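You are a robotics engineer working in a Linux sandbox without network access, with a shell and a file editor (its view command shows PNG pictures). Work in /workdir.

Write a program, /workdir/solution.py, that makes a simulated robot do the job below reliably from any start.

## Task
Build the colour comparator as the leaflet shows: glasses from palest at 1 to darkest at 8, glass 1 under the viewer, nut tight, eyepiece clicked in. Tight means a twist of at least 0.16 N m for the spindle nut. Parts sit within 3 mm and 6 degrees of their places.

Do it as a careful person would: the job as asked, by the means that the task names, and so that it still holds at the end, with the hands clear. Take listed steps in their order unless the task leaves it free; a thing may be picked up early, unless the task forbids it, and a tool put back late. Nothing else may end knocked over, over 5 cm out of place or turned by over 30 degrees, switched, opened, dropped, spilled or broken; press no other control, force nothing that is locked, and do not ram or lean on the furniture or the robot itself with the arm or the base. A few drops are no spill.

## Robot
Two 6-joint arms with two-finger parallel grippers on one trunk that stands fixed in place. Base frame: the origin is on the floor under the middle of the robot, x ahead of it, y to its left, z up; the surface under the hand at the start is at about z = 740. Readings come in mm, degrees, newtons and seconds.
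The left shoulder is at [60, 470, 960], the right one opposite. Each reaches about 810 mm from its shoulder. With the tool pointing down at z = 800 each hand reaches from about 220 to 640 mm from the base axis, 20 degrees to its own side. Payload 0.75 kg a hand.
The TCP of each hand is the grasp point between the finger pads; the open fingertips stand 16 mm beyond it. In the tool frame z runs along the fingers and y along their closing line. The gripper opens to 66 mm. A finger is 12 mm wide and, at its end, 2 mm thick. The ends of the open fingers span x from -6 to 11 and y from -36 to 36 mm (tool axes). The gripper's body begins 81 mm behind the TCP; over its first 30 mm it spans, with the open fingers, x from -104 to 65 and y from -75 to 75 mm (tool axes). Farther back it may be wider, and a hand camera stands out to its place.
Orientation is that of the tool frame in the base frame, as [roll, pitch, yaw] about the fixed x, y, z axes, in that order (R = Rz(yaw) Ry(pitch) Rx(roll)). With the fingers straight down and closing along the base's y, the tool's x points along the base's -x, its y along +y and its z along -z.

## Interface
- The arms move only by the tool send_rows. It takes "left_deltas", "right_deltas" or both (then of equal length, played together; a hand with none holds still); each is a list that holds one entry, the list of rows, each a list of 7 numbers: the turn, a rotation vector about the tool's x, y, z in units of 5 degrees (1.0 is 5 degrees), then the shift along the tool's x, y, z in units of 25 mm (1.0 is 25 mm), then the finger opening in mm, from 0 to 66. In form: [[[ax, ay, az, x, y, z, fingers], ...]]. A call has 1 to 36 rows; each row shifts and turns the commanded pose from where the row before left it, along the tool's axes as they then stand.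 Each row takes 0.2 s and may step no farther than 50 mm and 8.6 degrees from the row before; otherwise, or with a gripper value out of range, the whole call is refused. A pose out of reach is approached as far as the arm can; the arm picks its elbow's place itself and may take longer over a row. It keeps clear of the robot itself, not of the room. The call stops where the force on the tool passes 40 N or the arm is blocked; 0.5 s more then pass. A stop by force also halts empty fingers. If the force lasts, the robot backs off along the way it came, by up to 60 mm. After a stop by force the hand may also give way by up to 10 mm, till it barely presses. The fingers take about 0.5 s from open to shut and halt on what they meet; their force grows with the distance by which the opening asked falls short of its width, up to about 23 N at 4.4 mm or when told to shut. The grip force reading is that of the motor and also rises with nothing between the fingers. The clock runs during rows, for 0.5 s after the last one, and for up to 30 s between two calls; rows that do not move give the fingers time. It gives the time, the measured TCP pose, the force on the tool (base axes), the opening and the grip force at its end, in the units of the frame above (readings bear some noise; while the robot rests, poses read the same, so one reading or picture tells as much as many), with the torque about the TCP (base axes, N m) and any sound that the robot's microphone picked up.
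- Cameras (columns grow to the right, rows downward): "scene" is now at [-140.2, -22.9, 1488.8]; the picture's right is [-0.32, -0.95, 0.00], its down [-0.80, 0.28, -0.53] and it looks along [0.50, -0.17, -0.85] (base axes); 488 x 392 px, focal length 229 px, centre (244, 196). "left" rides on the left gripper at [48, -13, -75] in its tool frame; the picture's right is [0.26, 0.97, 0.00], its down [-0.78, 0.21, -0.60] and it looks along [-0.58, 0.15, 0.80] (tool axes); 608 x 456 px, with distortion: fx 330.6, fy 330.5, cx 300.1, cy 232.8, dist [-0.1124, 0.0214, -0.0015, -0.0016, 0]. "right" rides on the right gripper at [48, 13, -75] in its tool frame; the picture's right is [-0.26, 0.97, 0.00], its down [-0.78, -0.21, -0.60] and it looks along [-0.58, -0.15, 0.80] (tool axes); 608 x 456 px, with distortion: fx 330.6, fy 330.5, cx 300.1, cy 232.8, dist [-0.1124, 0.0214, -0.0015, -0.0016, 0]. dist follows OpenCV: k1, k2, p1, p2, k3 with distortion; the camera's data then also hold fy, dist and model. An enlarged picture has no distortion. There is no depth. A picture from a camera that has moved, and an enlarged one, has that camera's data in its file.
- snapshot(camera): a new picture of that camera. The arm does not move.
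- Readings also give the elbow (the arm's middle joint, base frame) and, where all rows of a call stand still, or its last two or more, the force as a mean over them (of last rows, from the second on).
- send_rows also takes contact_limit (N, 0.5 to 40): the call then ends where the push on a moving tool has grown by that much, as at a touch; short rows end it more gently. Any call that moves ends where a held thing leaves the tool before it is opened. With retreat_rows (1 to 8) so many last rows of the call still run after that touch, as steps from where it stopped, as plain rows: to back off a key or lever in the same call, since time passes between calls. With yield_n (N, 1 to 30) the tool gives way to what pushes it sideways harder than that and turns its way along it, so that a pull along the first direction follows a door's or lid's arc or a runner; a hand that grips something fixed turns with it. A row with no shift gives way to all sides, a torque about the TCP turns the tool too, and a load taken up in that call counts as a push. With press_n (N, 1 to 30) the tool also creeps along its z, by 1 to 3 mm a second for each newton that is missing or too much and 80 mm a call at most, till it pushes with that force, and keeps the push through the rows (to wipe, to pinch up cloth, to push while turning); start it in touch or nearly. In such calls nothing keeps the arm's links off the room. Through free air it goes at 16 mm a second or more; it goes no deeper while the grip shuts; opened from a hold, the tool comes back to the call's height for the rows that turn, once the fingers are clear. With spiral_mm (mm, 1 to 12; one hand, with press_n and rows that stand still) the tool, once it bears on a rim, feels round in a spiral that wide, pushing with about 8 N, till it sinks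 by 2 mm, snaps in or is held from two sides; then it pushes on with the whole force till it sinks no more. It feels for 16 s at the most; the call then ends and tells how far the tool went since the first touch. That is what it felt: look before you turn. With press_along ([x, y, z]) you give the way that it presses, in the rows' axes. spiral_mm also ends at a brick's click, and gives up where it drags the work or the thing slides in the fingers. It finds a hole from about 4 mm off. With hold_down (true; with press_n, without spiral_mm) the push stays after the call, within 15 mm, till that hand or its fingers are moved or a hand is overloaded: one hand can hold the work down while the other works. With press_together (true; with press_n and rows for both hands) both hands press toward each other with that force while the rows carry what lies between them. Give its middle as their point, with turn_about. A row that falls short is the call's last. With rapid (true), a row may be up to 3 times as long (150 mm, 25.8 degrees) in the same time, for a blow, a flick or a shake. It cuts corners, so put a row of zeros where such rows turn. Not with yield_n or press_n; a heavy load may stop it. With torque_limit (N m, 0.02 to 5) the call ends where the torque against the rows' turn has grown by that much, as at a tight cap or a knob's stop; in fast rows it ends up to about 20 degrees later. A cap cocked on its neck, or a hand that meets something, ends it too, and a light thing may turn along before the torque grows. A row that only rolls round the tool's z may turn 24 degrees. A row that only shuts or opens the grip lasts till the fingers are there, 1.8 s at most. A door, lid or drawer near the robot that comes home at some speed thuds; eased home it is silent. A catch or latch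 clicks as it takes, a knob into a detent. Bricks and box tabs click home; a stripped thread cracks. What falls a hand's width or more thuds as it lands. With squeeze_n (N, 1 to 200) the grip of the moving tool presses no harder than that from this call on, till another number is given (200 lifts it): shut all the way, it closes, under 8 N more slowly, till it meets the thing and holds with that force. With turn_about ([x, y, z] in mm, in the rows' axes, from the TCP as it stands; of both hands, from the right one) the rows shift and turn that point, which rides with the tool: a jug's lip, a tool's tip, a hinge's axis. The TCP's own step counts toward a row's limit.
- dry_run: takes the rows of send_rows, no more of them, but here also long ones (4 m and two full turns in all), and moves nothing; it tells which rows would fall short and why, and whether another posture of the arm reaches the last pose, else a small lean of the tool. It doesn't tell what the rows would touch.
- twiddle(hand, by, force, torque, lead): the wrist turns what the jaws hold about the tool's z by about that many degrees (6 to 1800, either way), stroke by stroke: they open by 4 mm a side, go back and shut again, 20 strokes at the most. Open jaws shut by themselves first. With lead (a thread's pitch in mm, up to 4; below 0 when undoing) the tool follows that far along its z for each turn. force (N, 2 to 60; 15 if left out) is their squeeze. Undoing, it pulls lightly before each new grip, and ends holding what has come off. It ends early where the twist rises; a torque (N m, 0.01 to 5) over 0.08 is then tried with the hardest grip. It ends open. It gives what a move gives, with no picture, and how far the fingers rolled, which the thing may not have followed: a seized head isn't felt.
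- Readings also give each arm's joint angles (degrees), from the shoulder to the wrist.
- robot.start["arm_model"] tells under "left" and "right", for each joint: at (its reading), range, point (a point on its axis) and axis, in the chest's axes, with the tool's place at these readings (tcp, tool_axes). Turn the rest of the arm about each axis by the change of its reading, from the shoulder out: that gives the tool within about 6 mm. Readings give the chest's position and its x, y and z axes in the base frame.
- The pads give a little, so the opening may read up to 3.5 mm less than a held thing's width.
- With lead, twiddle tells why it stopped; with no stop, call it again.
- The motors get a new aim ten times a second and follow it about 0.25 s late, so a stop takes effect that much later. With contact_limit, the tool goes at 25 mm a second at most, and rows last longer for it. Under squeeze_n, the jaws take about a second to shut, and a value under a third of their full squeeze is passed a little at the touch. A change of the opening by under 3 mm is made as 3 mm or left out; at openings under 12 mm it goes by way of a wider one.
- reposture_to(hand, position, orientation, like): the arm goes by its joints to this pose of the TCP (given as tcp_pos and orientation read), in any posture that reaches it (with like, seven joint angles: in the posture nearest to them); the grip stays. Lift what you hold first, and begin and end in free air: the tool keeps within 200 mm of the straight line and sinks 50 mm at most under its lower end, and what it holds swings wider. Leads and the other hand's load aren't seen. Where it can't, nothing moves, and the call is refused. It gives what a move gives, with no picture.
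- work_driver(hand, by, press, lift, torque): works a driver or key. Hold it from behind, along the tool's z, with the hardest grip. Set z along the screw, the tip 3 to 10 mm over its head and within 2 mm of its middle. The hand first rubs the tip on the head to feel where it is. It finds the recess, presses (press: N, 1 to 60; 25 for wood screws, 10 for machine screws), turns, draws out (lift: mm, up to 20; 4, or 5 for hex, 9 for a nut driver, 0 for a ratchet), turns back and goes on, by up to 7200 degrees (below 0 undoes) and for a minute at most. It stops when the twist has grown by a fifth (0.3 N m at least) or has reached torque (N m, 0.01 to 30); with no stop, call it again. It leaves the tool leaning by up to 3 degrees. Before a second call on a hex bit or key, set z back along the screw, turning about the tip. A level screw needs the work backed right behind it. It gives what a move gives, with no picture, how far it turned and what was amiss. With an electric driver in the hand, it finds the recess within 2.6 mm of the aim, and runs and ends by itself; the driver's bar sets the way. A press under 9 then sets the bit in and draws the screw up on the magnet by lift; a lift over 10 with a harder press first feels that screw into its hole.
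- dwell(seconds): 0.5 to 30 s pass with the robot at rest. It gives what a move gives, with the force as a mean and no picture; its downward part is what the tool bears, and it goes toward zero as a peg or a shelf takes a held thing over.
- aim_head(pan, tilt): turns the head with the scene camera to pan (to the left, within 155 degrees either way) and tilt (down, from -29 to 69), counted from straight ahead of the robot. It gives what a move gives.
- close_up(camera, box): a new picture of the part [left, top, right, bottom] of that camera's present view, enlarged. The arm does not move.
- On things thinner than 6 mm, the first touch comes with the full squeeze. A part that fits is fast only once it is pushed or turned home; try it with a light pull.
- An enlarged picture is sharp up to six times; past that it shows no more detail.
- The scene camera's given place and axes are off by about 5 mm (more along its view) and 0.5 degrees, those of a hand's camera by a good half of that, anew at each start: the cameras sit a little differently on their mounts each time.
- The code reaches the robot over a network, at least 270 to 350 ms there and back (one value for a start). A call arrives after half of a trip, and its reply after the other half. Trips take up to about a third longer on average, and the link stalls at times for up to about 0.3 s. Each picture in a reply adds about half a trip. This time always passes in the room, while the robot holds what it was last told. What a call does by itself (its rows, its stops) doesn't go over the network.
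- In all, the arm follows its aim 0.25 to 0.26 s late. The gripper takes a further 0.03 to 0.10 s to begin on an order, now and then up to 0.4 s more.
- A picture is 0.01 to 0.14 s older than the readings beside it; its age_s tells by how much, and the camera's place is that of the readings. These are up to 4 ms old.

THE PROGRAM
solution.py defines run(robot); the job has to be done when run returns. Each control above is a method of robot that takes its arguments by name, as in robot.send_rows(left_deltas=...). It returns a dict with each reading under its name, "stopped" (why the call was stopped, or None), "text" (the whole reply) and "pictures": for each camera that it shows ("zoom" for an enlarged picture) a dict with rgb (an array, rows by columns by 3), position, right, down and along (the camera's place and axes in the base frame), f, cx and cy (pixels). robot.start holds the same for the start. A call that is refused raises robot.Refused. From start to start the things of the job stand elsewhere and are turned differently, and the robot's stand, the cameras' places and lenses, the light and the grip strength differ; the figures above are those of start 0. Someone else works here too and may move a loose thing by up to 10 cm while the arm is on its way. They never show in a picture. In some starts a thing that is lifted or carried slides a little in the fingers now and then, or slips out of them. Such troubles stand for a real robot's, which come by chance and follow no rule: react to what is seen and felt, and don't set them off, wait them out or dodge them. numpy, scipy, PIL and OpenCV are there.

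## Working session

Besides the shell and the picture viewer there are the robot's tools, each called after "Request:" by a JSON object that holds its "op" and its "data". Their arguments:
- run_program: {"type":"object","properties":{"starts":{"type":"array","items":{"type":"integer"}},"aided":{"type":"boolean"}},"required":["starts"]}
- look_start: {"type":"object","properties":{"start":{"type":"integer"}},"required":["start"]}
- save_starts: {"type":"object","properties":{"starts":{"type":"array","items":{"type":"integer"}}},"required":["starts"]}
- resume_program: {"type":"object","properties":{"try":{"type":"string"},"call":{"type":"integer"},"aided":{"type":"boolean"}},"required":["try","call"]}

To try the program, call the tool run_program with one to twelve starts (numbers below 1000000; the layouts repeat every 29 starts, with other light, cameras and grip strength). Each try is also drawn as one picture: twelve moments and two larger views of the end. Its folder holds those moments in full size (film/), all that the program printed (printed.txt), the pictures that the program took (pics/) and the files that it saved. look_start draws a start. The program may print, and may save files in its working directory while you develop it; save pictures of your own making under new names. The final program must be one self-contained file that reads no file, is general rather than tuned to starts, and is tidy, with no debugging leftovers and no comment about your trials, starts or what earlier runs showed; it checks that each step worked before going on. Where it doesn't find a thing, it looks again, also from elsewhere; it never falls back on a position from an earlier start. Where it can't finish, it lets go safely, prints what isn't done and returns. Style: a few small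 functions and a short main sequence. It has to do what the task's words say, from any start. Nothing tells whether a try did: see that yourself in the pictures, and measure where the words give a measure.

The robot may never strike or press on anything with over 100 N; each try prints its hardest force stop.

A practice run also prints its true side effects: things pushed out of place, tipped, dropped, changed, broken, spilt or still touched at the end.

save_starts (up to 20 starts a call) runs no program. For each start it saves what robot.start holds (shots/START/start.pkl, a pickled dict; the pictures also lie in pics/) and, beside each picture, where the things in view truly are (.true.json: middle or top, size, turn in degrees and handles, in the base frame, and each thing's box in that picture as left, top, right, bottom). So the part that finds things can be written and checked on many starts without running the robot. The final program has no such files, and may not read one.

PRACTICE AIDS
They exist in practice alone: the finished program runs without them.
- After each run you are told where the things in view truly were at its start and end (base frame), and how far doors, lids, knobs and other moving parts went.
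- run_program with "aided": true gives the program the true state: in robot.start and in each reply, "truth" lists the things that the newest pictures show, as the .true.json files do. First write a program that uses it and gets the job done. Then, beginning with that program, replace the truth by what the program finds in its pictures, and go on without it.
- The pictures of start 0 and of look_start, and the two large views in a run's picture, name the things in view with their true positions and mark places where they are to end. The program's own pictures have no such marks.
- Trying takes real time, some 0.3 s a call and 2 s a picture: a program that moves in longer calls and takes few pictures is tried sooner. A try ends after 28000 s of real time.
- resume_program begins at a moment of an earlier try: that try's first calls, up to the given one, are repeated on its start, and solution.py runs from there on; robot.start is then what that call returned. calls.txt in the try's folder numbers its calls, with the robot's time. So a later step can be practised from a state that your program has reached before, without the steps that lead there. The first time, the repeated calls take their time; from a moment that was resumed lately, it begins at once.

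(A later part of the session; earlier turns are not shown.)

```bash
cd /workdir && f() { grep -v "^       \|^   find" runs/035_start$1/out.txt | grep -B$2 -A3 -m$3 "^TROUBLE" | cut -c1-165; echo "======= $1"; }; f 13 5 2; f 14 9 1; f 11 4 1; for s in 4 6 7 9 11 13 15; do awk '/STEP mount_nut/{f=1} /STEP tighten/{f=0} f' runs/035_start$s/out.txt | grep "lower\|seat" | tail -4; echo; done
```

```text
CHECKPOINT get_bearings call 39
STEP place_base clock 91.7 call 39 real 142 cpu 10
  tow [-180 -140] cost 25.0, staying inf ['orange', 'nut', 'viewer', 'eyepiece']
  route orange right (0, 0) cost 0.0 + 4.9 (array([ 355., -280.,  739.]), 0)
  fit014 orange   share 0.14 n 65 inn [ 2.3 13.9  1.3  0.2 -0.1  0.1] sd [4.3 4.3 2.2 1.2 1.2 3.2] 0.1s
TROUBLE the orange is not where it was
  tow [-180 -140] cost 25.0, staying inf ['orange', 'nut', 'viewer', 'eyepiece']
  route orange right (12, 0) cost 0.1 + 5.0 (array([ 460., -280.,  739.]), 0)
  fit015 orange   share 0.92 n 97 inn [ 0.   0.5  1.  -0.1  0.4  0. ] sd [4.3 4.3 2.1 1.2 1.2 3.2] 0.1s
--
CHECKPOINT mount_cell call 801
STEP mount_shield clock 1486.1 call 801 real 2184 cpu 156
  glance []
  route shield right (0, 0) cost 0.0 + 2.3 None
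  fit115 shield   share 0.52 n 156 inn [ 1.5  0.4 -1.9  0.1  0.6 -0. ] sd [5.  4.2 2.3 0.7 0.8 3.1] 0.1s
TROUBLE the shield is not where it was
  route shield right (12, 0) cost 0.2 + 2.2 None
  fit116 shield   share 0.76 n 158 inn [ 0.9  0.8 -1.7  0.1 -0.1  0. ] sd [5.  4.2 2.3 0.7 0.8 3.1] 0.1s
     lower 36.0 [ 2.17  0.53  1.7   0.79 -2.09 -0.19] [2.6 0.9 4.1]
======= 13
STEP mount_gold clock 538.0 call 306 real 880 cpu 54
  glance []
  route gold right (24, 0) cost 0.6 + 0.6 None
  fit054 gold     share 0.91 n 104 inn [ 1.7  2.  -1.1 -0.1  0.3 -0. ] sd [4.3 4.2 1.6 1.2 1.1 3.2] 0.1s
     lower 24.700000000000003 [-0.69 -1.54 -1.91 -0.25  0.16  0.05] [ -7.8 -15.6   3.3]
     lower 14.700000000000003 [-0.56 -1.02 -0.79 -0.16  0.35  0.02] [ -8.4 -15.9   4.1]
     lower 8 [ 0.64  1.17  2.06  0.48  0.07 -0.03] [0.7 0.5 3.7]
     lower 3 [ 0.24  0.66  1.57  0.54 -0.02  0.36] [1.6 4.2 3.7]
     lower 0.3 [ 0.04 -0.13 -0.44  0.33 -0.04  0.47] [-0.1 -3.2  3.5]
TROUBLE the fingers have not shut on the gold
  route gold right (12, 0) cost 2.2 + 1.5 None
  fit055 gold     share 0.96 n 99 inn [ 1.3  1.8 -0.3 -0.4  0.1  0. ] sd [4.2 4.2 1.8 1.2 1.2 3.2] 0.1s
     lower 24.700000000000003 [-1.49 -1.16 -2.09 -0.28  0.28  0.22] [-7.2 -8.9  3. ]
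======= 14
STEP mount_yellow clock 306.8 call 184 real 514 cpu 32
  glance []
  route yellow left (0, 0) cost 0.0 + 0.0 None
  fit039 yellow   share 0.00 n 94 inn [ 0.  0.  0. -0. -0.  0.] sd [5.2 4.1 2.2 1.1 1.2 3.2] 0.1s
TROUBLE the yellow is not where it was
  route yellow left (-12, 0) cost 0.1 + 0.2 None
  fit040 yellow   share 0.96 n 94 inn [ 0.6 -1.3  0.  -0.2  0.4 -0. ] sd [5.2 4.1 2.1 1.1 1.2 3.2] 0.1s
     lower 24.700000000000003 [-1.95  0.5   0.02  0.17  0.41  0.15] [-9.5  0.6  4. ]
======= 11
     lower 2.5 [ 0.98  1.32  1.72  0.04 -0.75  0.03] [-6.2 -6.2  1.9]
     lower 0.5 [ 0.27 -0.48 -0.98 -0.69 -0.43  0.11] [-14.1 -14.7  -0.9]
     lower -1.5 [-0.13 -0.18  0.33 -0.7  -0.2   0.01] [-11.7 -12.2   0.1]
  seat nut [ 0.34 -0.02 -1.7 ] tilt 0.2 yaw 20.0

     lower 5 [-0.71 -0.64 -2.13 -0.18  0.06  0.05] [-12.4 -12.8  -1.5]
     lower 0.5 [-0.71 -0.74 -1.11 -0.37  0.29  0.05] [-13.1 -13.6   0.8]
     lower -1.5 [-0.11 -0.34  0.89 -0.37  0.29  0.05] [-4.5 -4.3  3.6]
  seat nut [ 0.37 -0.29 -2.14] tilt 0.2 yaw 70.0

     lower 0.5 [ 0.71  1.55  2.31  0.45 -0.18 -0.02] [-1.1 -0.7  3.8]
     lower 3 [ 0.71  0.16 -2.   -0.13  0.06  0.08] [-4.  -4.8  1. ]
     lower -1.5 [ 0.71  0.16  1.   -0.15  0.2  -0.02] [ -8.5 -10.5   0.6]
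  seat nut [ 0.68  0.14 -2.  ] tilt 0.7 yaw 80.0

     lower 0.5 [ 0.66  0.89  1.39  0.38 -0.28 -0.12] [-0.2 -1.5  2.5]
     lower 0.5 [-1.05 -0.5   0.3   0.05  0.13  0.29] [-4.2 -7.1  0.1]
     lower -1.5 [-1.36 -0.9   0.1  -0.13  0.22  0.28] [-10.4 -13.6   1.7]
  seat nut [-0.22 -0.15 -1.69] tilt 1.1 yaw -30.0

     lower 2.5 [ 0.37  0.35  0.79 -0.09 -0.01  0.12] [-8.3  7.7  1. ]
     lower 0.5 [-0.04 -0.23  1.19 -0.28  0.1   0.22] [-2.4  2.8  1.4]
     lower 0.5 [ 0.07  0.36 -1.82  0.04  0.38 -0.18] [-11.4  10.4  -1.2]
  seat nut [ 0.18  0.22 -2.22] tilt 1.0 yaw -100.0

     lower 0.5 [ 0.78  0.49  0.59  0.28 -0.28 -0.  ] [-5.8 -7.7  1.2]
     lower 0.5 [ 0.48  0.09 -0.2   0.12 -0.17 -0.2 ] [ -7.7 -11.3  -0.3]
     lower -1.5 [ 0.88 -0.51  0.92 -0.1  -0.13 -0.11] [ -9.1 -10.5   0.4]
  seat nut [ 0.22 -0.38 -2.02] tilt 0.2 yaw 10.0

     lower 0.5 [-0.25  0.22  0.52 -0.14 -0.05 -0.19] [-7.8  8.9  0.5]
     lower 0.5 [ 0.57 -0.37 -0.08 -0.21 -0.12 -0.19] [-9.6  8.9  0.8]
     lower -1.5 [ 0.67 -0.38  1.33 -0.27 -0.05  0.01] [-5.1  5.1  2.1]
  seat nut [ 0.33 -0.6  -1.63] tilt 0.6 yaw 100.0
```

```bash
cd /workdir && wc -l src/* && cat src/00_head* src/10_geometry* src/15_parts*
```

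```text
   12 src/00_head.py
  149 src/10_geometry.py
  118 src/15_parts.py
  164 src/20_arm.py
  144 src/30_view.py
   87 src/40_eye.py
  138 src/45_survey.py
  209 src/50_plan.py
  244 src/60_worker.py
  292 src/70_job.py
 1557 total
"""Builds the colour comparator with two soft arms, guided by model fits in the cameras' pictures."""
import collections
import contextlib
import functools
import itertools

import cv2
import numpy as np
from numpy.linalg import norm
from scipy.spatial import ConvexHull
from scipy.spatial.transform import Rotation


# ---------------------------------------------------------------- poses and shapes

def pose(turn=np.eye(3), shift=(0, 0, 0)):
    matrix = np.eye(4)
    matrix[:3, :3], matrix[:3, 3] = turn, shift
    return matrix


def at(x=0, y=0, z=0, yaw=0):
    return pose(turn_by([0, 0, yaw]), [x, y, z])


def inverse(T):
    return pose(T[:3, :3].T, -T[:3, :3].T @ T[:3, 3])


def apply(T, points):
    return np.asarray(points, float) @ T[:3, :3].T + T[:3, 3]


def turn_by(degrees):
    return cv2.Rodrigues(np.radians(np.asarray(degrees, float)))[0]


def turn_of(R):
    return Rotation.from_matrix(R[:3, :3]).as_rotvec(degrees=True)


def nudged(T, step):
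    """T shifted by step[:3] and turned about its own origin by step[3:], both in outer axes."""
    return pose(turn_by(step[3:]) @ T[:3, :3], T[:3, 3] + step[:3])


def gap(goal, T):
    """The step with which nudged() takes T to goal."""
    return np.r_[goal[:3, 3] - T[:3, 3], turn_of(goal[:3, :3] @ T[:3, :3].T)]


def slopes(function, x):
    """How the pose that a function gives changes with each of its arguments."""
    T = function(x)
    return np.array([gap(function(x + 0.01 * axis), T) for axis in np.eye(len(x))]).T * 100


def yaw_of(T):
    return np.degrees(np.arctan2(T[1, 0], T[0, 0]))


def tilt_of(T):
    return np.degrees(np.arccos(np.clip(T[2, 2], -1, 1)))


def wrap(degrees):
    return (degrees + 180) % 360 - 180


def unit(vectors):
    return vectors / (norm(vectors, axis=-1, keepdims=True) + 1e-12)


class Solid:
    """A convex body, given by its corners."""

    def __init__(self, corners):
        self.corners = np.array(corners, float)
        self.faces = np.unique(ConvexHull(self.corners).equations.round(4), axis=0)
        self.middle = self.corners.mean(0)
        self.radius = norm(self.corners - self.middle, axis=1).max()

    def clearance(self, points):
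        return (points @ self.faces[:, :3].T + self.faces[:, 3]).max(1)

    def hides(self, points, eye, margin):
        """Which of the points the body, grown by the margin, hides from the eye."""
        start = points @ self.faces[:, :3].T + self.faces[:, 3] - margin
        slope = (eye - points) @ self.faces[:, :3].T
        cut = -start / np.where(np.abs(slope) < 1e-9, 1e-9, slope)
        enter = np.where(slope < 0, cut, 0).max(1)
        leave = np.where(slope < 0, 1, cut).min(1)
        return np.maximum(enter, 0) < np.minimum(leave, 1)


class Shape:
    """The edges by which a part is seen and the solids which it fills; z is its axis."""

    def __init__(self):
        self.points, self.ways, self.inward = np.zeros((3, 0, 3))
        self.rounds, self.solids = [], []

    def add(self, points, ways, inward=None):
        self.points = np.vstack([self.points, points])
        self.ways = np.vstack([self.ways, ways])
        self.inward = np.vstack([self.inward, 0 * points if inward is None else inward])
        return self

    def ring(self, r, z, x=0, y=0, sunk=False):
        """A circular edge; of one sunk in a hole only the half far from the eye is used."""
        a = np.linspace(0, 2 * np.pi, int(16 + 1.6 * r), endpoint=False)
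        out = np.c_[np.cos(a), np.sin(a), 0 * a]
        return self.add(out * r + [x, y, z], np.cross([0, 0, 1], out), -out if sunk else None)

    def line(self, a, b):
        return self.add(*line_samples(np.array(a, float), np.array(b, float)))

    def drum(self, r, z0, z1, x=0, y=0, rims=(0, 1), sides=True, bevel=0.0):
        """An upright cylinder."""
        a = np.linspace(0, 2 * np.pi, 24, endpoint=False)
        self.solids.append(Solid([[x + r * np.cos(t), y + r * np.sin(t), z] for t in a for z in (z0 + bevel, z1 - bevel)]))
        for rim in rims:
            self.ring(r, (z0 + bevel, z1 - bevel)[rim], x, y)
            if bevel:
                self.ring(r - bevel, (z0, z1)[rim], x, y)
        if sides:
            self.rounds.append((r, z0 + bevel, z1 - bevel, x, y))
        return self

    def block(self, x, y, z, edges=True):
        corners = np.array(list(itertools.product(x, y, z)), float)
        self.solids.append(Solid(corners))
        for a, b in itertools.combinations(corners, 2):
            if edges and np.count_nonzero(a - b) == 1:
                self.line(a, b)
        return self

    def outline(self, eye):
        """Points and directions of the edges that show to an eye, all in the part's frame."""
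        points, ways = [self.points], [self.ways]
        for r, z0, z1, x, y in self.rounds:
            bearing = np.arctan2(eye[1] - y, eye[0] - x)
            spread = np.arccos(min(1, r / np.hypot(eye[0] - x, eye[1] - y)))
            for a in (bearing - spread, bearing + spread) if spread > 0.3 else ():
                foot = np.array([x + r * np.cos(a), y + r * np.sin(a), z0])
                more = line_samples(foot, foot + [0, 0, z1 - z0])
                points.append(more[0]), ways.append(more[1])
        points, ways = np.vstack(points), np.vstack(ways)
        hidden = np.zeros(len(points), bool)
        for solid in self.solids:
            hidden |= solid.hides(points, eye, -0.3)
        sunk = np.flatnonzero(self.inward.any(1))
        hidden[sunk] = np.sum(self.inward[sunk] * (eye - points[sunk]), axis=1) < 0
        return points[~hidden], ways[~hidden]


def line_samples(a, b):
    count = int(5 + norm(b - a) / 4)
    share = (np.arange(count)[:, None] + 0.5) / count
    return a + share * (b - a), np.tile(unit(b - a), (count, 1))



# ---------------------------------------------------------------- the parts, in millimetres from the middle of their foot

TABLE = 740
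GLASSES = ["white", "cream", "yellow", "gold", "orange", "red", "brown", "black"]
CUPS = [at(yaw=-45 * k) @ at(42, 0, 4.85) for k in range(8)]


def base_shape():
    shape = Shape().block((-105, 105), (-66, 66), (0, 34))
    shape.drum(12, 34, 44, -40, rims=[1]).drum(4, 44, 87, -40, rims=[]).ring(2.8, 88, -40)
    shape.drum(4, 34, 102.5, 88, rims=[]).ring(2.5, 104, 88)
    return shape.ring(16.2, 34, 2).ring(17.2, 34, 52)


def wheel_shape():
    shape = Shape().drum(58, 0, 4, rims=[1], sides=False).drum(12, 4, 19, rims=[1]).ring(4.4, 19)
    for cup in CUPS:
        shape.drum(13.55, 4, 10.6, *cup[:2, 3], rims=[1], sides=False).ring(7.5, 4.85, *cup[:2, 3], sunk=True)
    return shape


def cover_shape():
    shape = Shape().drum(56, 1.1, 3.1, rims=[1], sides=False).drum(13.1, 5.8, 15.4)
    return shape.ring(56, 1.2)


def round_shapes():
    return {"filter": Shape().drum(15, 0, 13, bevel=0.8),
            "nut": Shape().drum(13.8, 3.7, 15).drum(8.6, 0, 3.7, sides=False, rims=[0]).ring(4.85, 15),
            "cell": Shape().drum(16.3, 0, 68.5, rims=[0]).drum(16.5, 68.5, 73.5).ring(15, 75),
            "shield": Shape().drum(20.5, 0, 70).ring(18, 70),
            "eyepiece": Shape().drum(10.9, 0.6, 10.6, rims=[0]).drum(13.8, 10.6, 32.8, rims=[0]).drum(15, 32.8, 41),
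            **{name: Shape().drum(10, 0, 14, bevel=0.8) for name in GLASSES}}


# By part: half its width where it is gripped and the fingertips' height there; what it sits on, where, and how deep.
FITTING = {"base": (12, 37, None, None, 0),
           "filter": (15, 5.5, "base", at(2, 0, 30), 4),
           "wheel": (12, 8, "base", at(-40, 0, 44), 44),
           **{name: (10, 6.5, "wheel", cup, 5.75) for name, cup in zip(GLASSES, CUPS)},
           "cover": (13, 6, "base", at(-40, 0, 64), 24),
           "nut": (14, 5.5, "base", at(-40, 0, 88), 1),
           "cell": (16.5, 58, "base", at(52, 0, 22.7), 11.3),
           "shield": (20.5, 52, "base", at(52, 0, 34.7), 63),
           "viewer": (26, 11, "base", at(42.5, 0, 95), 9.7),
           "eyepiece": (14, 19, "viewer", at(-6.5, 0, 15.4), 10.6)}


class Part:
    """A part and its pose; once it is mounted, it keeps its place on its anchor."""

    def __init__(self, name, shape, parts):
        self.name, self.shape = name, shape
        self.radius, self.grip, anchor, self.seat, self.depth = FITTING[name]
        self.anchor, self.mounted, self.place = parts.get(anchor), False, None
        self.corners = np.vstack([solid.corners for solid in shape.solids])
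        self.height, self.span = self.corners[:, 2].max(), norm(self.corners[:, :2], axis=1).max()
        self.tries = collections.Counter()
        self.spins = np.array([at(-40 * (name == "base"), yaw=yaw) for yaw in range(0, 360, 360 if name == "viewer" else 10)])

    @property
    def pose(self):
        return self.anchor.pose @ self.place if self.mounted else self.place

    @pose.setter
    def pose(self, T):
        if self.mounted:
            self.place = self.place @ at(yaw=yaw_of(inverse(self.pose) @ T))
            self.anchor.pose = T @ inverse(self.place)
        else:
            self.place = T

    def seated(self, T):
        """The place on its anchor which the part has when it sits on its seat, turned as in T."""
        return self.seat @ at(yaw=yaw_of(inverse(self.anchor.pose @ self.seat) @ T))

    def resting(self, yaw=0, tilt=0):
        """The pose of the part when it rests on the table with its middle over the origin."""
        T = at(yaw=yaw) @ pose(turn_by([0, tilt, 0])) @ at(z=-self.height / 2)
        return at(z=TABLE - apply(T, self.corners)[:, 2].min()) @ T

    def level(self):
        """Takes the part, or what carries it, to rest flat on the table."""
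        if self.mounted:
            return self.anchor.level()
        T, lying = self.place, tilt_of(self.place) > 45
        yaw = np.degrees(np.arctan2(T[1, 2], T[0, 2])) if lying else yaw_of(T)
        self.place = at(*apply(T, [0, 0, self.height / 2])[:2]) @ self.resting(yaw, 88 * lying)

    def bodies(self, T=None):
        return [(solid, self.pose if T is None else T) for solid in self.shape.solids]


def make_parts():
    viewer = Shape().block((-55.5, 55.5), (-25.8, 25.8), (0, 26)).ring(12.3, 26, -6.5).ring(11.2, 25.8, -6.5)
    shapes = dict(round_shapes(), base=base_shape(), wheel=wheel_shape(), cover=cover_shape(), viewer=viewer)
    parts = {}
    for name in FITTING:
        parts[name] = Part(name, shapes[name], parts)
    return parts


def finger_solids(opening):
    """The two fingers in the tool frame."""
    sections = [(16, -2.2, 7.8, 0, 1.5), (-25, -15.1, 16.7, 3.2, 18.5), (-43, -21, 30, 4.5, 22), (-60, -25, 30, 5, 23)]
    return [Solid([(x, side * (opening / 2 + y), z) for z, *edges in pair for x in edges[:2] for y in edges[2:]])
            for side in (1, -1) for pair in itertools.pairwise(sections)]


def fingertip_shape(opening):
    shape = Shape()
    for side in (1, -1):
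        corners = np.array([(-12, 2.4, -15), (-2.2, 0, 16), (7.8, 0, 16), (7.8, 1.45, 16), (14.5, 14.4, -15)])
        corners = (corners + [0, opening / 2, 0]) * [1, side, 1]
        shape.line(*corners[:2]).line(*corners[1:3]).line(*corners[3:])
    return shape
```

```bash
cd /workdir && cat src/20_arm* src/30_view*
```

```text
# ---------------------------------------------------------------- the arms

DOWN = np.diag([-1.0, 1, -1])
AXES = np.eye(3)[[2, 1, 1, 2, 1, 2]]
LINKS = np.array([[0, 0, 0], [59.55, 0, 300], [0, 0, 0], [0, 0, 300], [0, 0, 0], [0, 0, 199.75]])
JOINT_RANGE = np.array([[-150, -60, 30, -110, 15, -165], [150, 66, 165, 110, 120, 165]])
SAG = np.array([0, -0.29, -0.06, 0, 0, 0])
FRICTION = np.array([0.09, 0.95, 0.3, 0.12, 0.12, 0.12])
STIFFNESS = np.array([np.inf, 3.5, 5, np.inf, np.inf, np.inf])


def forward(shoulder, joints):
    R, place = np.eye(3), np.array(shoulder, float)
    for axis, angle, link in zip(AXES, joints, LINKS):
        R = R @ turn_by(axis * angle)
        place = place + R @ link
    return pose(R, place)


def backward(shoulder, T):
    """The joint angles for one hand pose or for many; out of reach, the arm comes out all but stretched."""
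    x, y, z = np.moveaxis(T[..., :3, 3] - LINKS[5, 2] * T[..., :3, 2] - shoulder, -1, 0)
    upper, fore, crank = norm(LINKS[1]), LINKS[3, 2], np.arctan2(LINKS[1, 0], LINKS[1, 2])
    bend = np.arccos(np.clip((x * x + y * y + z * z - upper ** 2 - fore ** 2) / (2 * upper * fore), -1, 0.98))
    lift = np.arctan2(np.hypot(x, y), z) - np.arctan2(fore * np.sin(bend), upper + fore * np.cos(bend))
    angles = np.stack([np.arctan2(y, x), lift + bend], -1)
    R = Rotation.from_euler("ZY", angles.reshape(-1, 2)).inv().as_matrix().reshape(*x.shape, 3, 3) @ T[..., :3, :3]
    wrist = np.arctan2(R[..., 1, 2], R[..., 0, 2]), np.arccos(R[..., 2, 2].clip(-1, 1)), np.arctan2(R[..., 2, 1], -R[..., 2, 0])
    return np.degrees(np.stack([np.arctan2(y, x), lift - crank, bend + crank, *wrist], -1))


def lead(joints, way):
    """How far the command has to be ahead of the joints for them to slide that way, or to rest where way is 0."""
    upper, fore = np.radians([joints[1], joints[1] + joints[2]])
    reach = LINKS[1, 0] * np.cos(upper) + LINKS[1, 2] * np.sin(upper) + LINKS[3, 2] * np.sin(fore)
    return (SAG + way * FRICTION) * [1, reach / 450, 1, 1, 1, 1]


class Trouble(Exception):
    """Something is not as it was expected."""


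class Arm:
    """One arm, moved by its true pose: it allows for the joints' friction and for their errors of reading."""

    def __init__(self, robot, side):
        self.robot, self.side = robot, side
        model = robot.start["arm_model"][side]
        self.shoulder = np.array(model["point"][1]) + robot.start["chest position"]
        self.opening, self.offsets, self.heard = 66, np.zeros(6), ""
        self.read(robot.start)
        self.aim, self.way = self.joints, np.zeros(6)

    def read(self, reply):
        turn = Rotation.from_euler("xyz", reply[self.side + "_orientation"], degrees=True).as_matrix()
        self.joints = backward(self.shoulder, pose(turn, reply[self.side + "_tcp_pos"]))
        self.width, self.force = reply[self.side + "_width"], np.array(reply[self.side + "_contact_force"])
        self.twist, self.heard = reply[self.side + "_moment"][2], self.heard + str(reply.get("heard", ""))
        return reply

    @property
    def hand(self):
        return forward(self.shoulder, self.joints + self.offsets)

    def strain(self, T):
        """How awkward hand poses are for the arm; infinite where they are out of its reach."""
        joints = backward(self.shoulder, T)
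        room = np.minimum(joints - JOINT_RANGE[0], JOINT_RANGE[1] - joints)
        cost = np.maximum(0, 1 - room / [10, 10, 25, 30, 20, 90]) ** 2 @ [1, 1, 2.5, 1, 1.5, 1]
        return np.where(room.min(-1) > 0, cost + np.abs(joints[..., 5]) / 1000, np.inf)

    def off_body(self, points):
        return points[:, 0].min() > 165 and norm(points[:, :2] - self.shoulder[:2], axis=1).min() > 140

    def send(self, aims, **options):
        """Plays joint aims as rows; gives the last reply."""
        for first in range(0, len(aims), 36):
            poses = [forward(self.shoulder, aim) for aim in [self.aim, *aims[first:first + 36]]]
            steps = [inverse(a) @ b for a, b in zip(poses, poses[1:])]
            rows = [[*(turn_of(step) / 5).tolist(), *(step[:3, 3] / 25).tolist(), self.opening] for step in steps]
            try:
                reply = self.read(self.robot.send_rows(**{self.side + "_deltas": [rows]}, **options))
            except self.robot.Refused as refusal:
                raise Trouble(refusal) from refusal
            self.aim = aims[first:first + 36][-1]
            if reply["stopped"]:
                self.aim, self.way = self.joints, np.zeros(6)
                if "torque" not in reply["stopped"]:
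                    raise Trouble(reply["stopped"])
                break
        return reply

    def follow(self, path, rest=0, gain=1.0):
        """Goes through true joint angles, each joint aimed ahead by its friction, and then rests for some rows.

        Of what the joints miss at the end, the share gain is made up for in later moves."""
        path, aims = np.array([self.joints, *(np.array(path) - self.offsets)]), []
        idle = np.ptp(path, axis=0) < [1e-6, 1e-6, 1e-6, -1, -1, -1]
        for here, there in zip(path, path[1:]):
            way = np.where(np.abs(there - here) > 0.02, np.sign(there - here), self.way) * ~idle
            if way[1] != self.way[1]:
                aims.append(here + lead(here, way))
            aims.append(there + lead(there, way))
            self.way = way
        self.send(self.spaced(aims) + aims[-1:] * rest)
        self.aim = self.aim + gain * np.clip(self.joints + lead(self.joints, self.way) - self.aim, -2, 2)

    def spaced(self, aims):
        """The same aims, with more between those that are too far apart for a row."""
        rows = []
        for a, b in zip([self.aim, *aims], aims):
            step = gap(forward(self.shoulder, b), forward(self.shoulder, a))
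            rows += list(np.linspace(a, b, 2 + int(max(norm(step[:3]) / 45, norm(step[3:]) / 8, abs(b - a)[5] / 8)))[1:])
        return rows

    def line(self, start, goal, stride):
        """Joint angles along a straight line; the hand turns as the joints would take it."""
        a, b = backward(self.shoulder, start), backward(self.shoulder, goal)
        count = 1 + int(max(norm(goal[:3, 3] - start[:3, 3]) / stride, np.abs(b - a).max() / 7.5))
        return [backward(self.shoulder, pose(forward(self.shoulder, a + share * (b - a))[:3, :3],
                                             start[:3, 3] + share * (goal - start)[:3, 3]))
                for share in np.arange(1, count + 1) / count]

    def move(self, *goals, stride=36, rest=1, gain=1.0):
        legs = zip([self.hand, *goals], goals)
        self.follow([joints for a, b in legs for joints in self.line(a, b, stride)], rest, gain)

    def lower(self, goal, heights):
        """Comes down on the goal by these heights. The shoulder never turns back, and the wrist does the fine aiming."""
        final, weights = backward(self.shoulder, goal), np.array([10, 10, 10, 1, 1, 1])
        for height in heights:
            joints, drop = self.joints + self.offsets, self.hand[2, 3] - goal[2, 3] - height
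            if drop < 0.7:
                continue
            joints = np.where((np.abs(final - joints) > [0.25, 999, 0.35, 999, 999, 999]) & (height > 4), final, joints)
            J = weights[:, None] * slopes(lambda q: forward(self.shoulder, q), joints) * [0, 1, 0, 1, 1, 1]
            step = np.linalg.lstsq(J, weights * gap(at(z=height) @ goal, forward(self.shoulder, joints)), rcond=None)[0]
            self.follow([joints + step], gain=0.5)
            log("     lower", height, gap(self.hand, at(z=height) @ goal), self.force)

    def wiggle(self, radius):
        """Takes the fingertips round a small circle with the wrist alone."""
        J = slopes(lambda q: forward(self.shoulder, q), self.joints + self.offsets)[:2, 3:5]
        circle = [radius * np.array([np.cos(a), np.sin(a)]) for a in np.radians(np.arange(0, 361, 40))]
        self.send([self.aim + np.r_[0, 0, 0, np.linalg.lstsq(J, spot, rcond=0.2)[0], 0] for spot in circle] + [self.aim])

    def roll_to(self, angle, **options):
        """Turns the last joint alone; tells whether it went all the way."""
        return not self.send(self.spaced([np.r_[self.aim[:5], angle]]), **options)["stopped"]

    def bear(self, newtons):
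        """Bears straight down with about that force, or lets up."""
        wrist = slopes(lambda q: forward(self.shoulder, q) @ at(*-LINKS[5]), self.joints)[:3]
        tip = slopes(lambda q: forward(self.shoulder, q), self.joints + self.offsets)[:3]
        self.aim = self.aim + (self.joints - np.degrees(self.force @ wrist) / 1000 / STIFFNESS - self.aim) * [0, 1, 1, 0, 0, 0]
        self.way = np.array([0, 1, 1, 0, 0, 0]) * (newtons > 0)
        load = lead(self.joints, self.way) - np.degrees(newtons * tip[2]) / 1000 / STIFFNESS
        self.send(list(np.linspace(self.aim, self.joints + load, 3 + newtons // 6)[1:]))

    def grip(self, opening):
        self.opening = float(opening)
        self.send([self.aim])

# ---------------------------------------------------------------- fitting shapes to pictures

FOUND = 0.52  # the share of a part's outline that has to lie on edges


def camera_pose(picture):
    axes = np.array([picture["right"], picture["down"], picture["along"]]).T
    return pose(Rotation.from_matrix(axes).as_matrix(), picture["position"])


class View:
    """An undistorted picture, the pose of its camera and the bodies that may hide things in it."""

    def __init__(self, picture, camera, screens=()):
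        self.rgb, self.f = picture["rgb"], picture["f"]
        self.centre = np.array([picture["cx"], picture["cy"]]) - 0.5
        self.size = np.array(self.rgb.shape[1::-1])
        self.camera, self.screens = camera, list(screens)
        self.tone = cv2.GaussianBlur(np.sqrt(self.rgb.astype(np.float32) + 4), (0, 0), 0.8)
        self.fields = {}

    def pixels(self, points):
        local = apply(inverse(self.camera), points)
        return self.f * local[..., :2] / np.maximum(local[..., 2:], 1) + self.centre

    def on_plane(self, pixels, z):
        rays = np.c_[(np.atleast_2d(pixels) - self.centre) / self.f, np.ones(len(np.atleast_2d(pixels)))]
        rays, eye = rays @ self.camera[:3, :3].T, self.camera[:3, 3]
        return eye + rays * (z - eye[2]) / rays[:, 2:]

    def scale(self, T):
        """Pixels to the millimetre at that place."""
        return self.f / max(20, apply(inverse(self.camera), T[:3, 3])[2])

    def shows(self, points):
        pixels = self.pixels(points)
        seen = np.all((pixels > 3) & (pixels < self.size - 4), axis=1)
        for solid, T in self.screens:
            back = inverse(T)
            if seen.any():
                seen[seen] = ~solid.hides(apply(back, points[seen]), apply(back, self.camera[:3, 3]), 0.7)
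        return seen

    def outline(self, shape, T):
        """The part's edge points that should show: their places, pixels and normals in the picture."""
        points, ways = shape.outline(apply(inverse(T), self.camera[:3, 3]))
        points, ways = apply(T, points), ways @ T[:3, :3].T
        seen = self.shows(points)
        points, ways = points[seen], ways[seen]
        pixels = self.pixels(points)
        along = unit(self.pixels(points + 0.01 * ways) - pixels)
        return points, pixels, along[:, ::-1] * [1, -1]

    def field(self, shrink):
        """Each pixel's edge direction as a doubled angle, of length 1 at any clear edge."""
        if shrink not in self.fields:
            small = cv2.resize(self.tone, None, fx=1 / shrink, fy=1 / shrink, interpolation=cv2.INTER_AREA)
            dx, dy = (cv2.Sobel(small, -1, i, 1 - i) / 8 for i in (1, 0))
            xx, yy, xy = (cv2.GaussianBlur((a * b).sum(2), (0, 0), 0.8) for a, b in ((dx, dx), (dy, dy), (dx, dy)))
            self.fields[shrink] = np.dstack([xx - yy, 2 * xy]) / (xx + yy + 0.06)[..., None]
        return self.fields[shrink]

    def search(self, shape, starts, reach, step, keep=3):
        """The scores and poses, shifted level by up to reach from one of the starts, whose outlines match best."""
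        line = np.arange(-(reach // step), reach // step + 1) * step
        shifts = np.array([(x, y, 0) for x in line for y in line if np.hypot(x, y) <= reach + 1e-6])
        shrink = max(1, round(step * self.scale(starts[0]) / 1.5))
        field, found = self.field(shrink), []
        for T in starts:
            points, _, normals = self.outline(shape, T)
            if len(points) < 12:
                continue
            some = np.linspace(0, len(points) - 1, min(len(points), 130)).astype(int)
            doubled = np.c_[normals[some, 0] ** 2 - normals[some, 1] ** 2, 2 * normals[some].prod(1)]
            spots = ((self.pixels(points[some] + shifts[:, None]) + 0.5) / shrink - 0.5).astype(np.float32)
            scores = np.einsum("knc,nc->k", cv2.remap(field, spots, None, cv2.INTER_LINEAR), doubled) / len(some)
            for _ in range(keep):
                best = scores.argmax()
                found.append((scores[best], at(*shifts[best]) @ T))
                scores[norm(shifts - shifts[best], axis=1) < 2.1 * step] = -1
        return sorted(found, key=lambda item: -item[0])[:keep]

    def edges(self, pixels, normals, reach):
        """How far along each normal the likeliest edge lies, and whether there is one."""
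        steps = np.arange(-reach - 2, reach + 2.01, 0.5)
        spots = pixels[:, None] + steps[:, None] * normals[:, None]
        aside = normals[:, None, ::-1] * [1, -1]
        profile = sum(cv2.remap(self.tone, (spots + k * aside).astype(np.float32), None, cv2.INTER_CUBIC,
                                borderMode=cv2.BORDER_REPLICATE) for k in (-1.5, 0, 1.5)) / 3
        slope = norm(profile[:, 2:] - profile[:, :-2], axis=2)
        before, here, after = slope[:, :-2], slope[:, 1:-1], slope[:, 2:]
        steps = steps[2:-2]
        peaks = (here >= before) & (here > after) & (here > 0.09) & (here > 0.12 * here.max(1, keepdims=True))
        worth = peaks * np.sqrt(here) * np.exp(-0.5 * (steps / (0.6 * reach)) ** 2)
        best = np.arange(len(pixels)), worth.argmax(1)
        bend = np.minimum(before[best] - 2 * here[best] + after[best], -1e-6)
        return steps[best[1]] + 0.25 * (before[best] - after[best]) / bend, worth.max(1) > 0

    def refine(self, shape, T, expected, spread, reach):
        """Pulls the outline onto the picture's edges; spread is the covariance about the expected pose.

        Gives the pose, the share of the outline that lies on edges, and the picture's information matrix."""
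        stiffness, scale = np.linalg.inv(spread), self.scale(T)
        finest = max(1.5, 0.3 * scale)
        share, information = 0, np.zeros((6, 6))
        for span in np.geomspace(max(reach * scale, finest), finest, 5).tolist() + [finest]:
            points, pixels, normals = self.outline(shape, T)
            if len(points) < 12:
                return T, 0, np.zeros((6, 6))
            offsets, found = self.edges(pixels, normals, span)
            pull = np.stack([np.sum((self.pixels(points + 0.01 * axis) - pixels) * normals, 1) * 100
                             for axis in np.eye(3)], 1)
            J = np.c_[pull, np.radians(np.cross(points - T[:3, 3], pull))]
            step, drift = np.zeros(6), gap(expected, T)
            for _ in range(5):
                weights = found / (1 + ((offsets - J @ step) / (0.3 * span)) ** 2) / (0.5 * span + 0.5) ** 2
                information = (J.T * weights) @ J
                step = np.linalg.solve(information + stiffness, (J.T * weights) @ offsets + stiffness @ drift)
            T, share = nudged(T, step), np.mean(found & (np.abs(offsets - J @ step) < 0.55 * finest))
        return T, share, information

    def fit(self, shape, expected, spread):
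        """Searches round the expected pose, as far as the spread allows; gives what refine() gives for the best match."""
        deviation = np.sqrt(np.diag(spread))
        reach = 1.5 + 3 * deviation[:2].max()
        step = np.clip(reach / 7, 0.8, 3)
        blur = deviation[2:] * np.r_[0.5, np.radians(norm(shape.points, axis=1).mean()) * np.array([0.7, 0.7, 1.5])]
        draws = np.random.default_rng(0).multivariate_normal(np.zeros(6), spread, min(80, int(np.prod(1 + 2 * blur / step))))
        starts = [expected] + [nudged(expected, draw * [0, 0, 1, 1, 1, 1]) for draw in draws[1:]]
        tries = [self.refine(shape, T, expected, spread, 1.5 * step)
                 for _, T in self.search(shape, starts, reach, step, 3 + len(starts) // 12)]

        def merit(found):
            change = gap(found[0], expected)
            return found[1] - 0.01 * change @ np.linalg.solve(spread, change)

        return max(tries, key=merit, default=(expected, 0, np.zeros((6, 6))))

    def colour(self, points):
        """The median colour at those of the points that show, or None."""
        pixels = self.pixels(points[self.shows(points)]).round().astype(int)
        return np.median(self.rgb[pixels[:, 1], pixels[:, 0]], axis=0) if len(pixels) > 3 else None
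```

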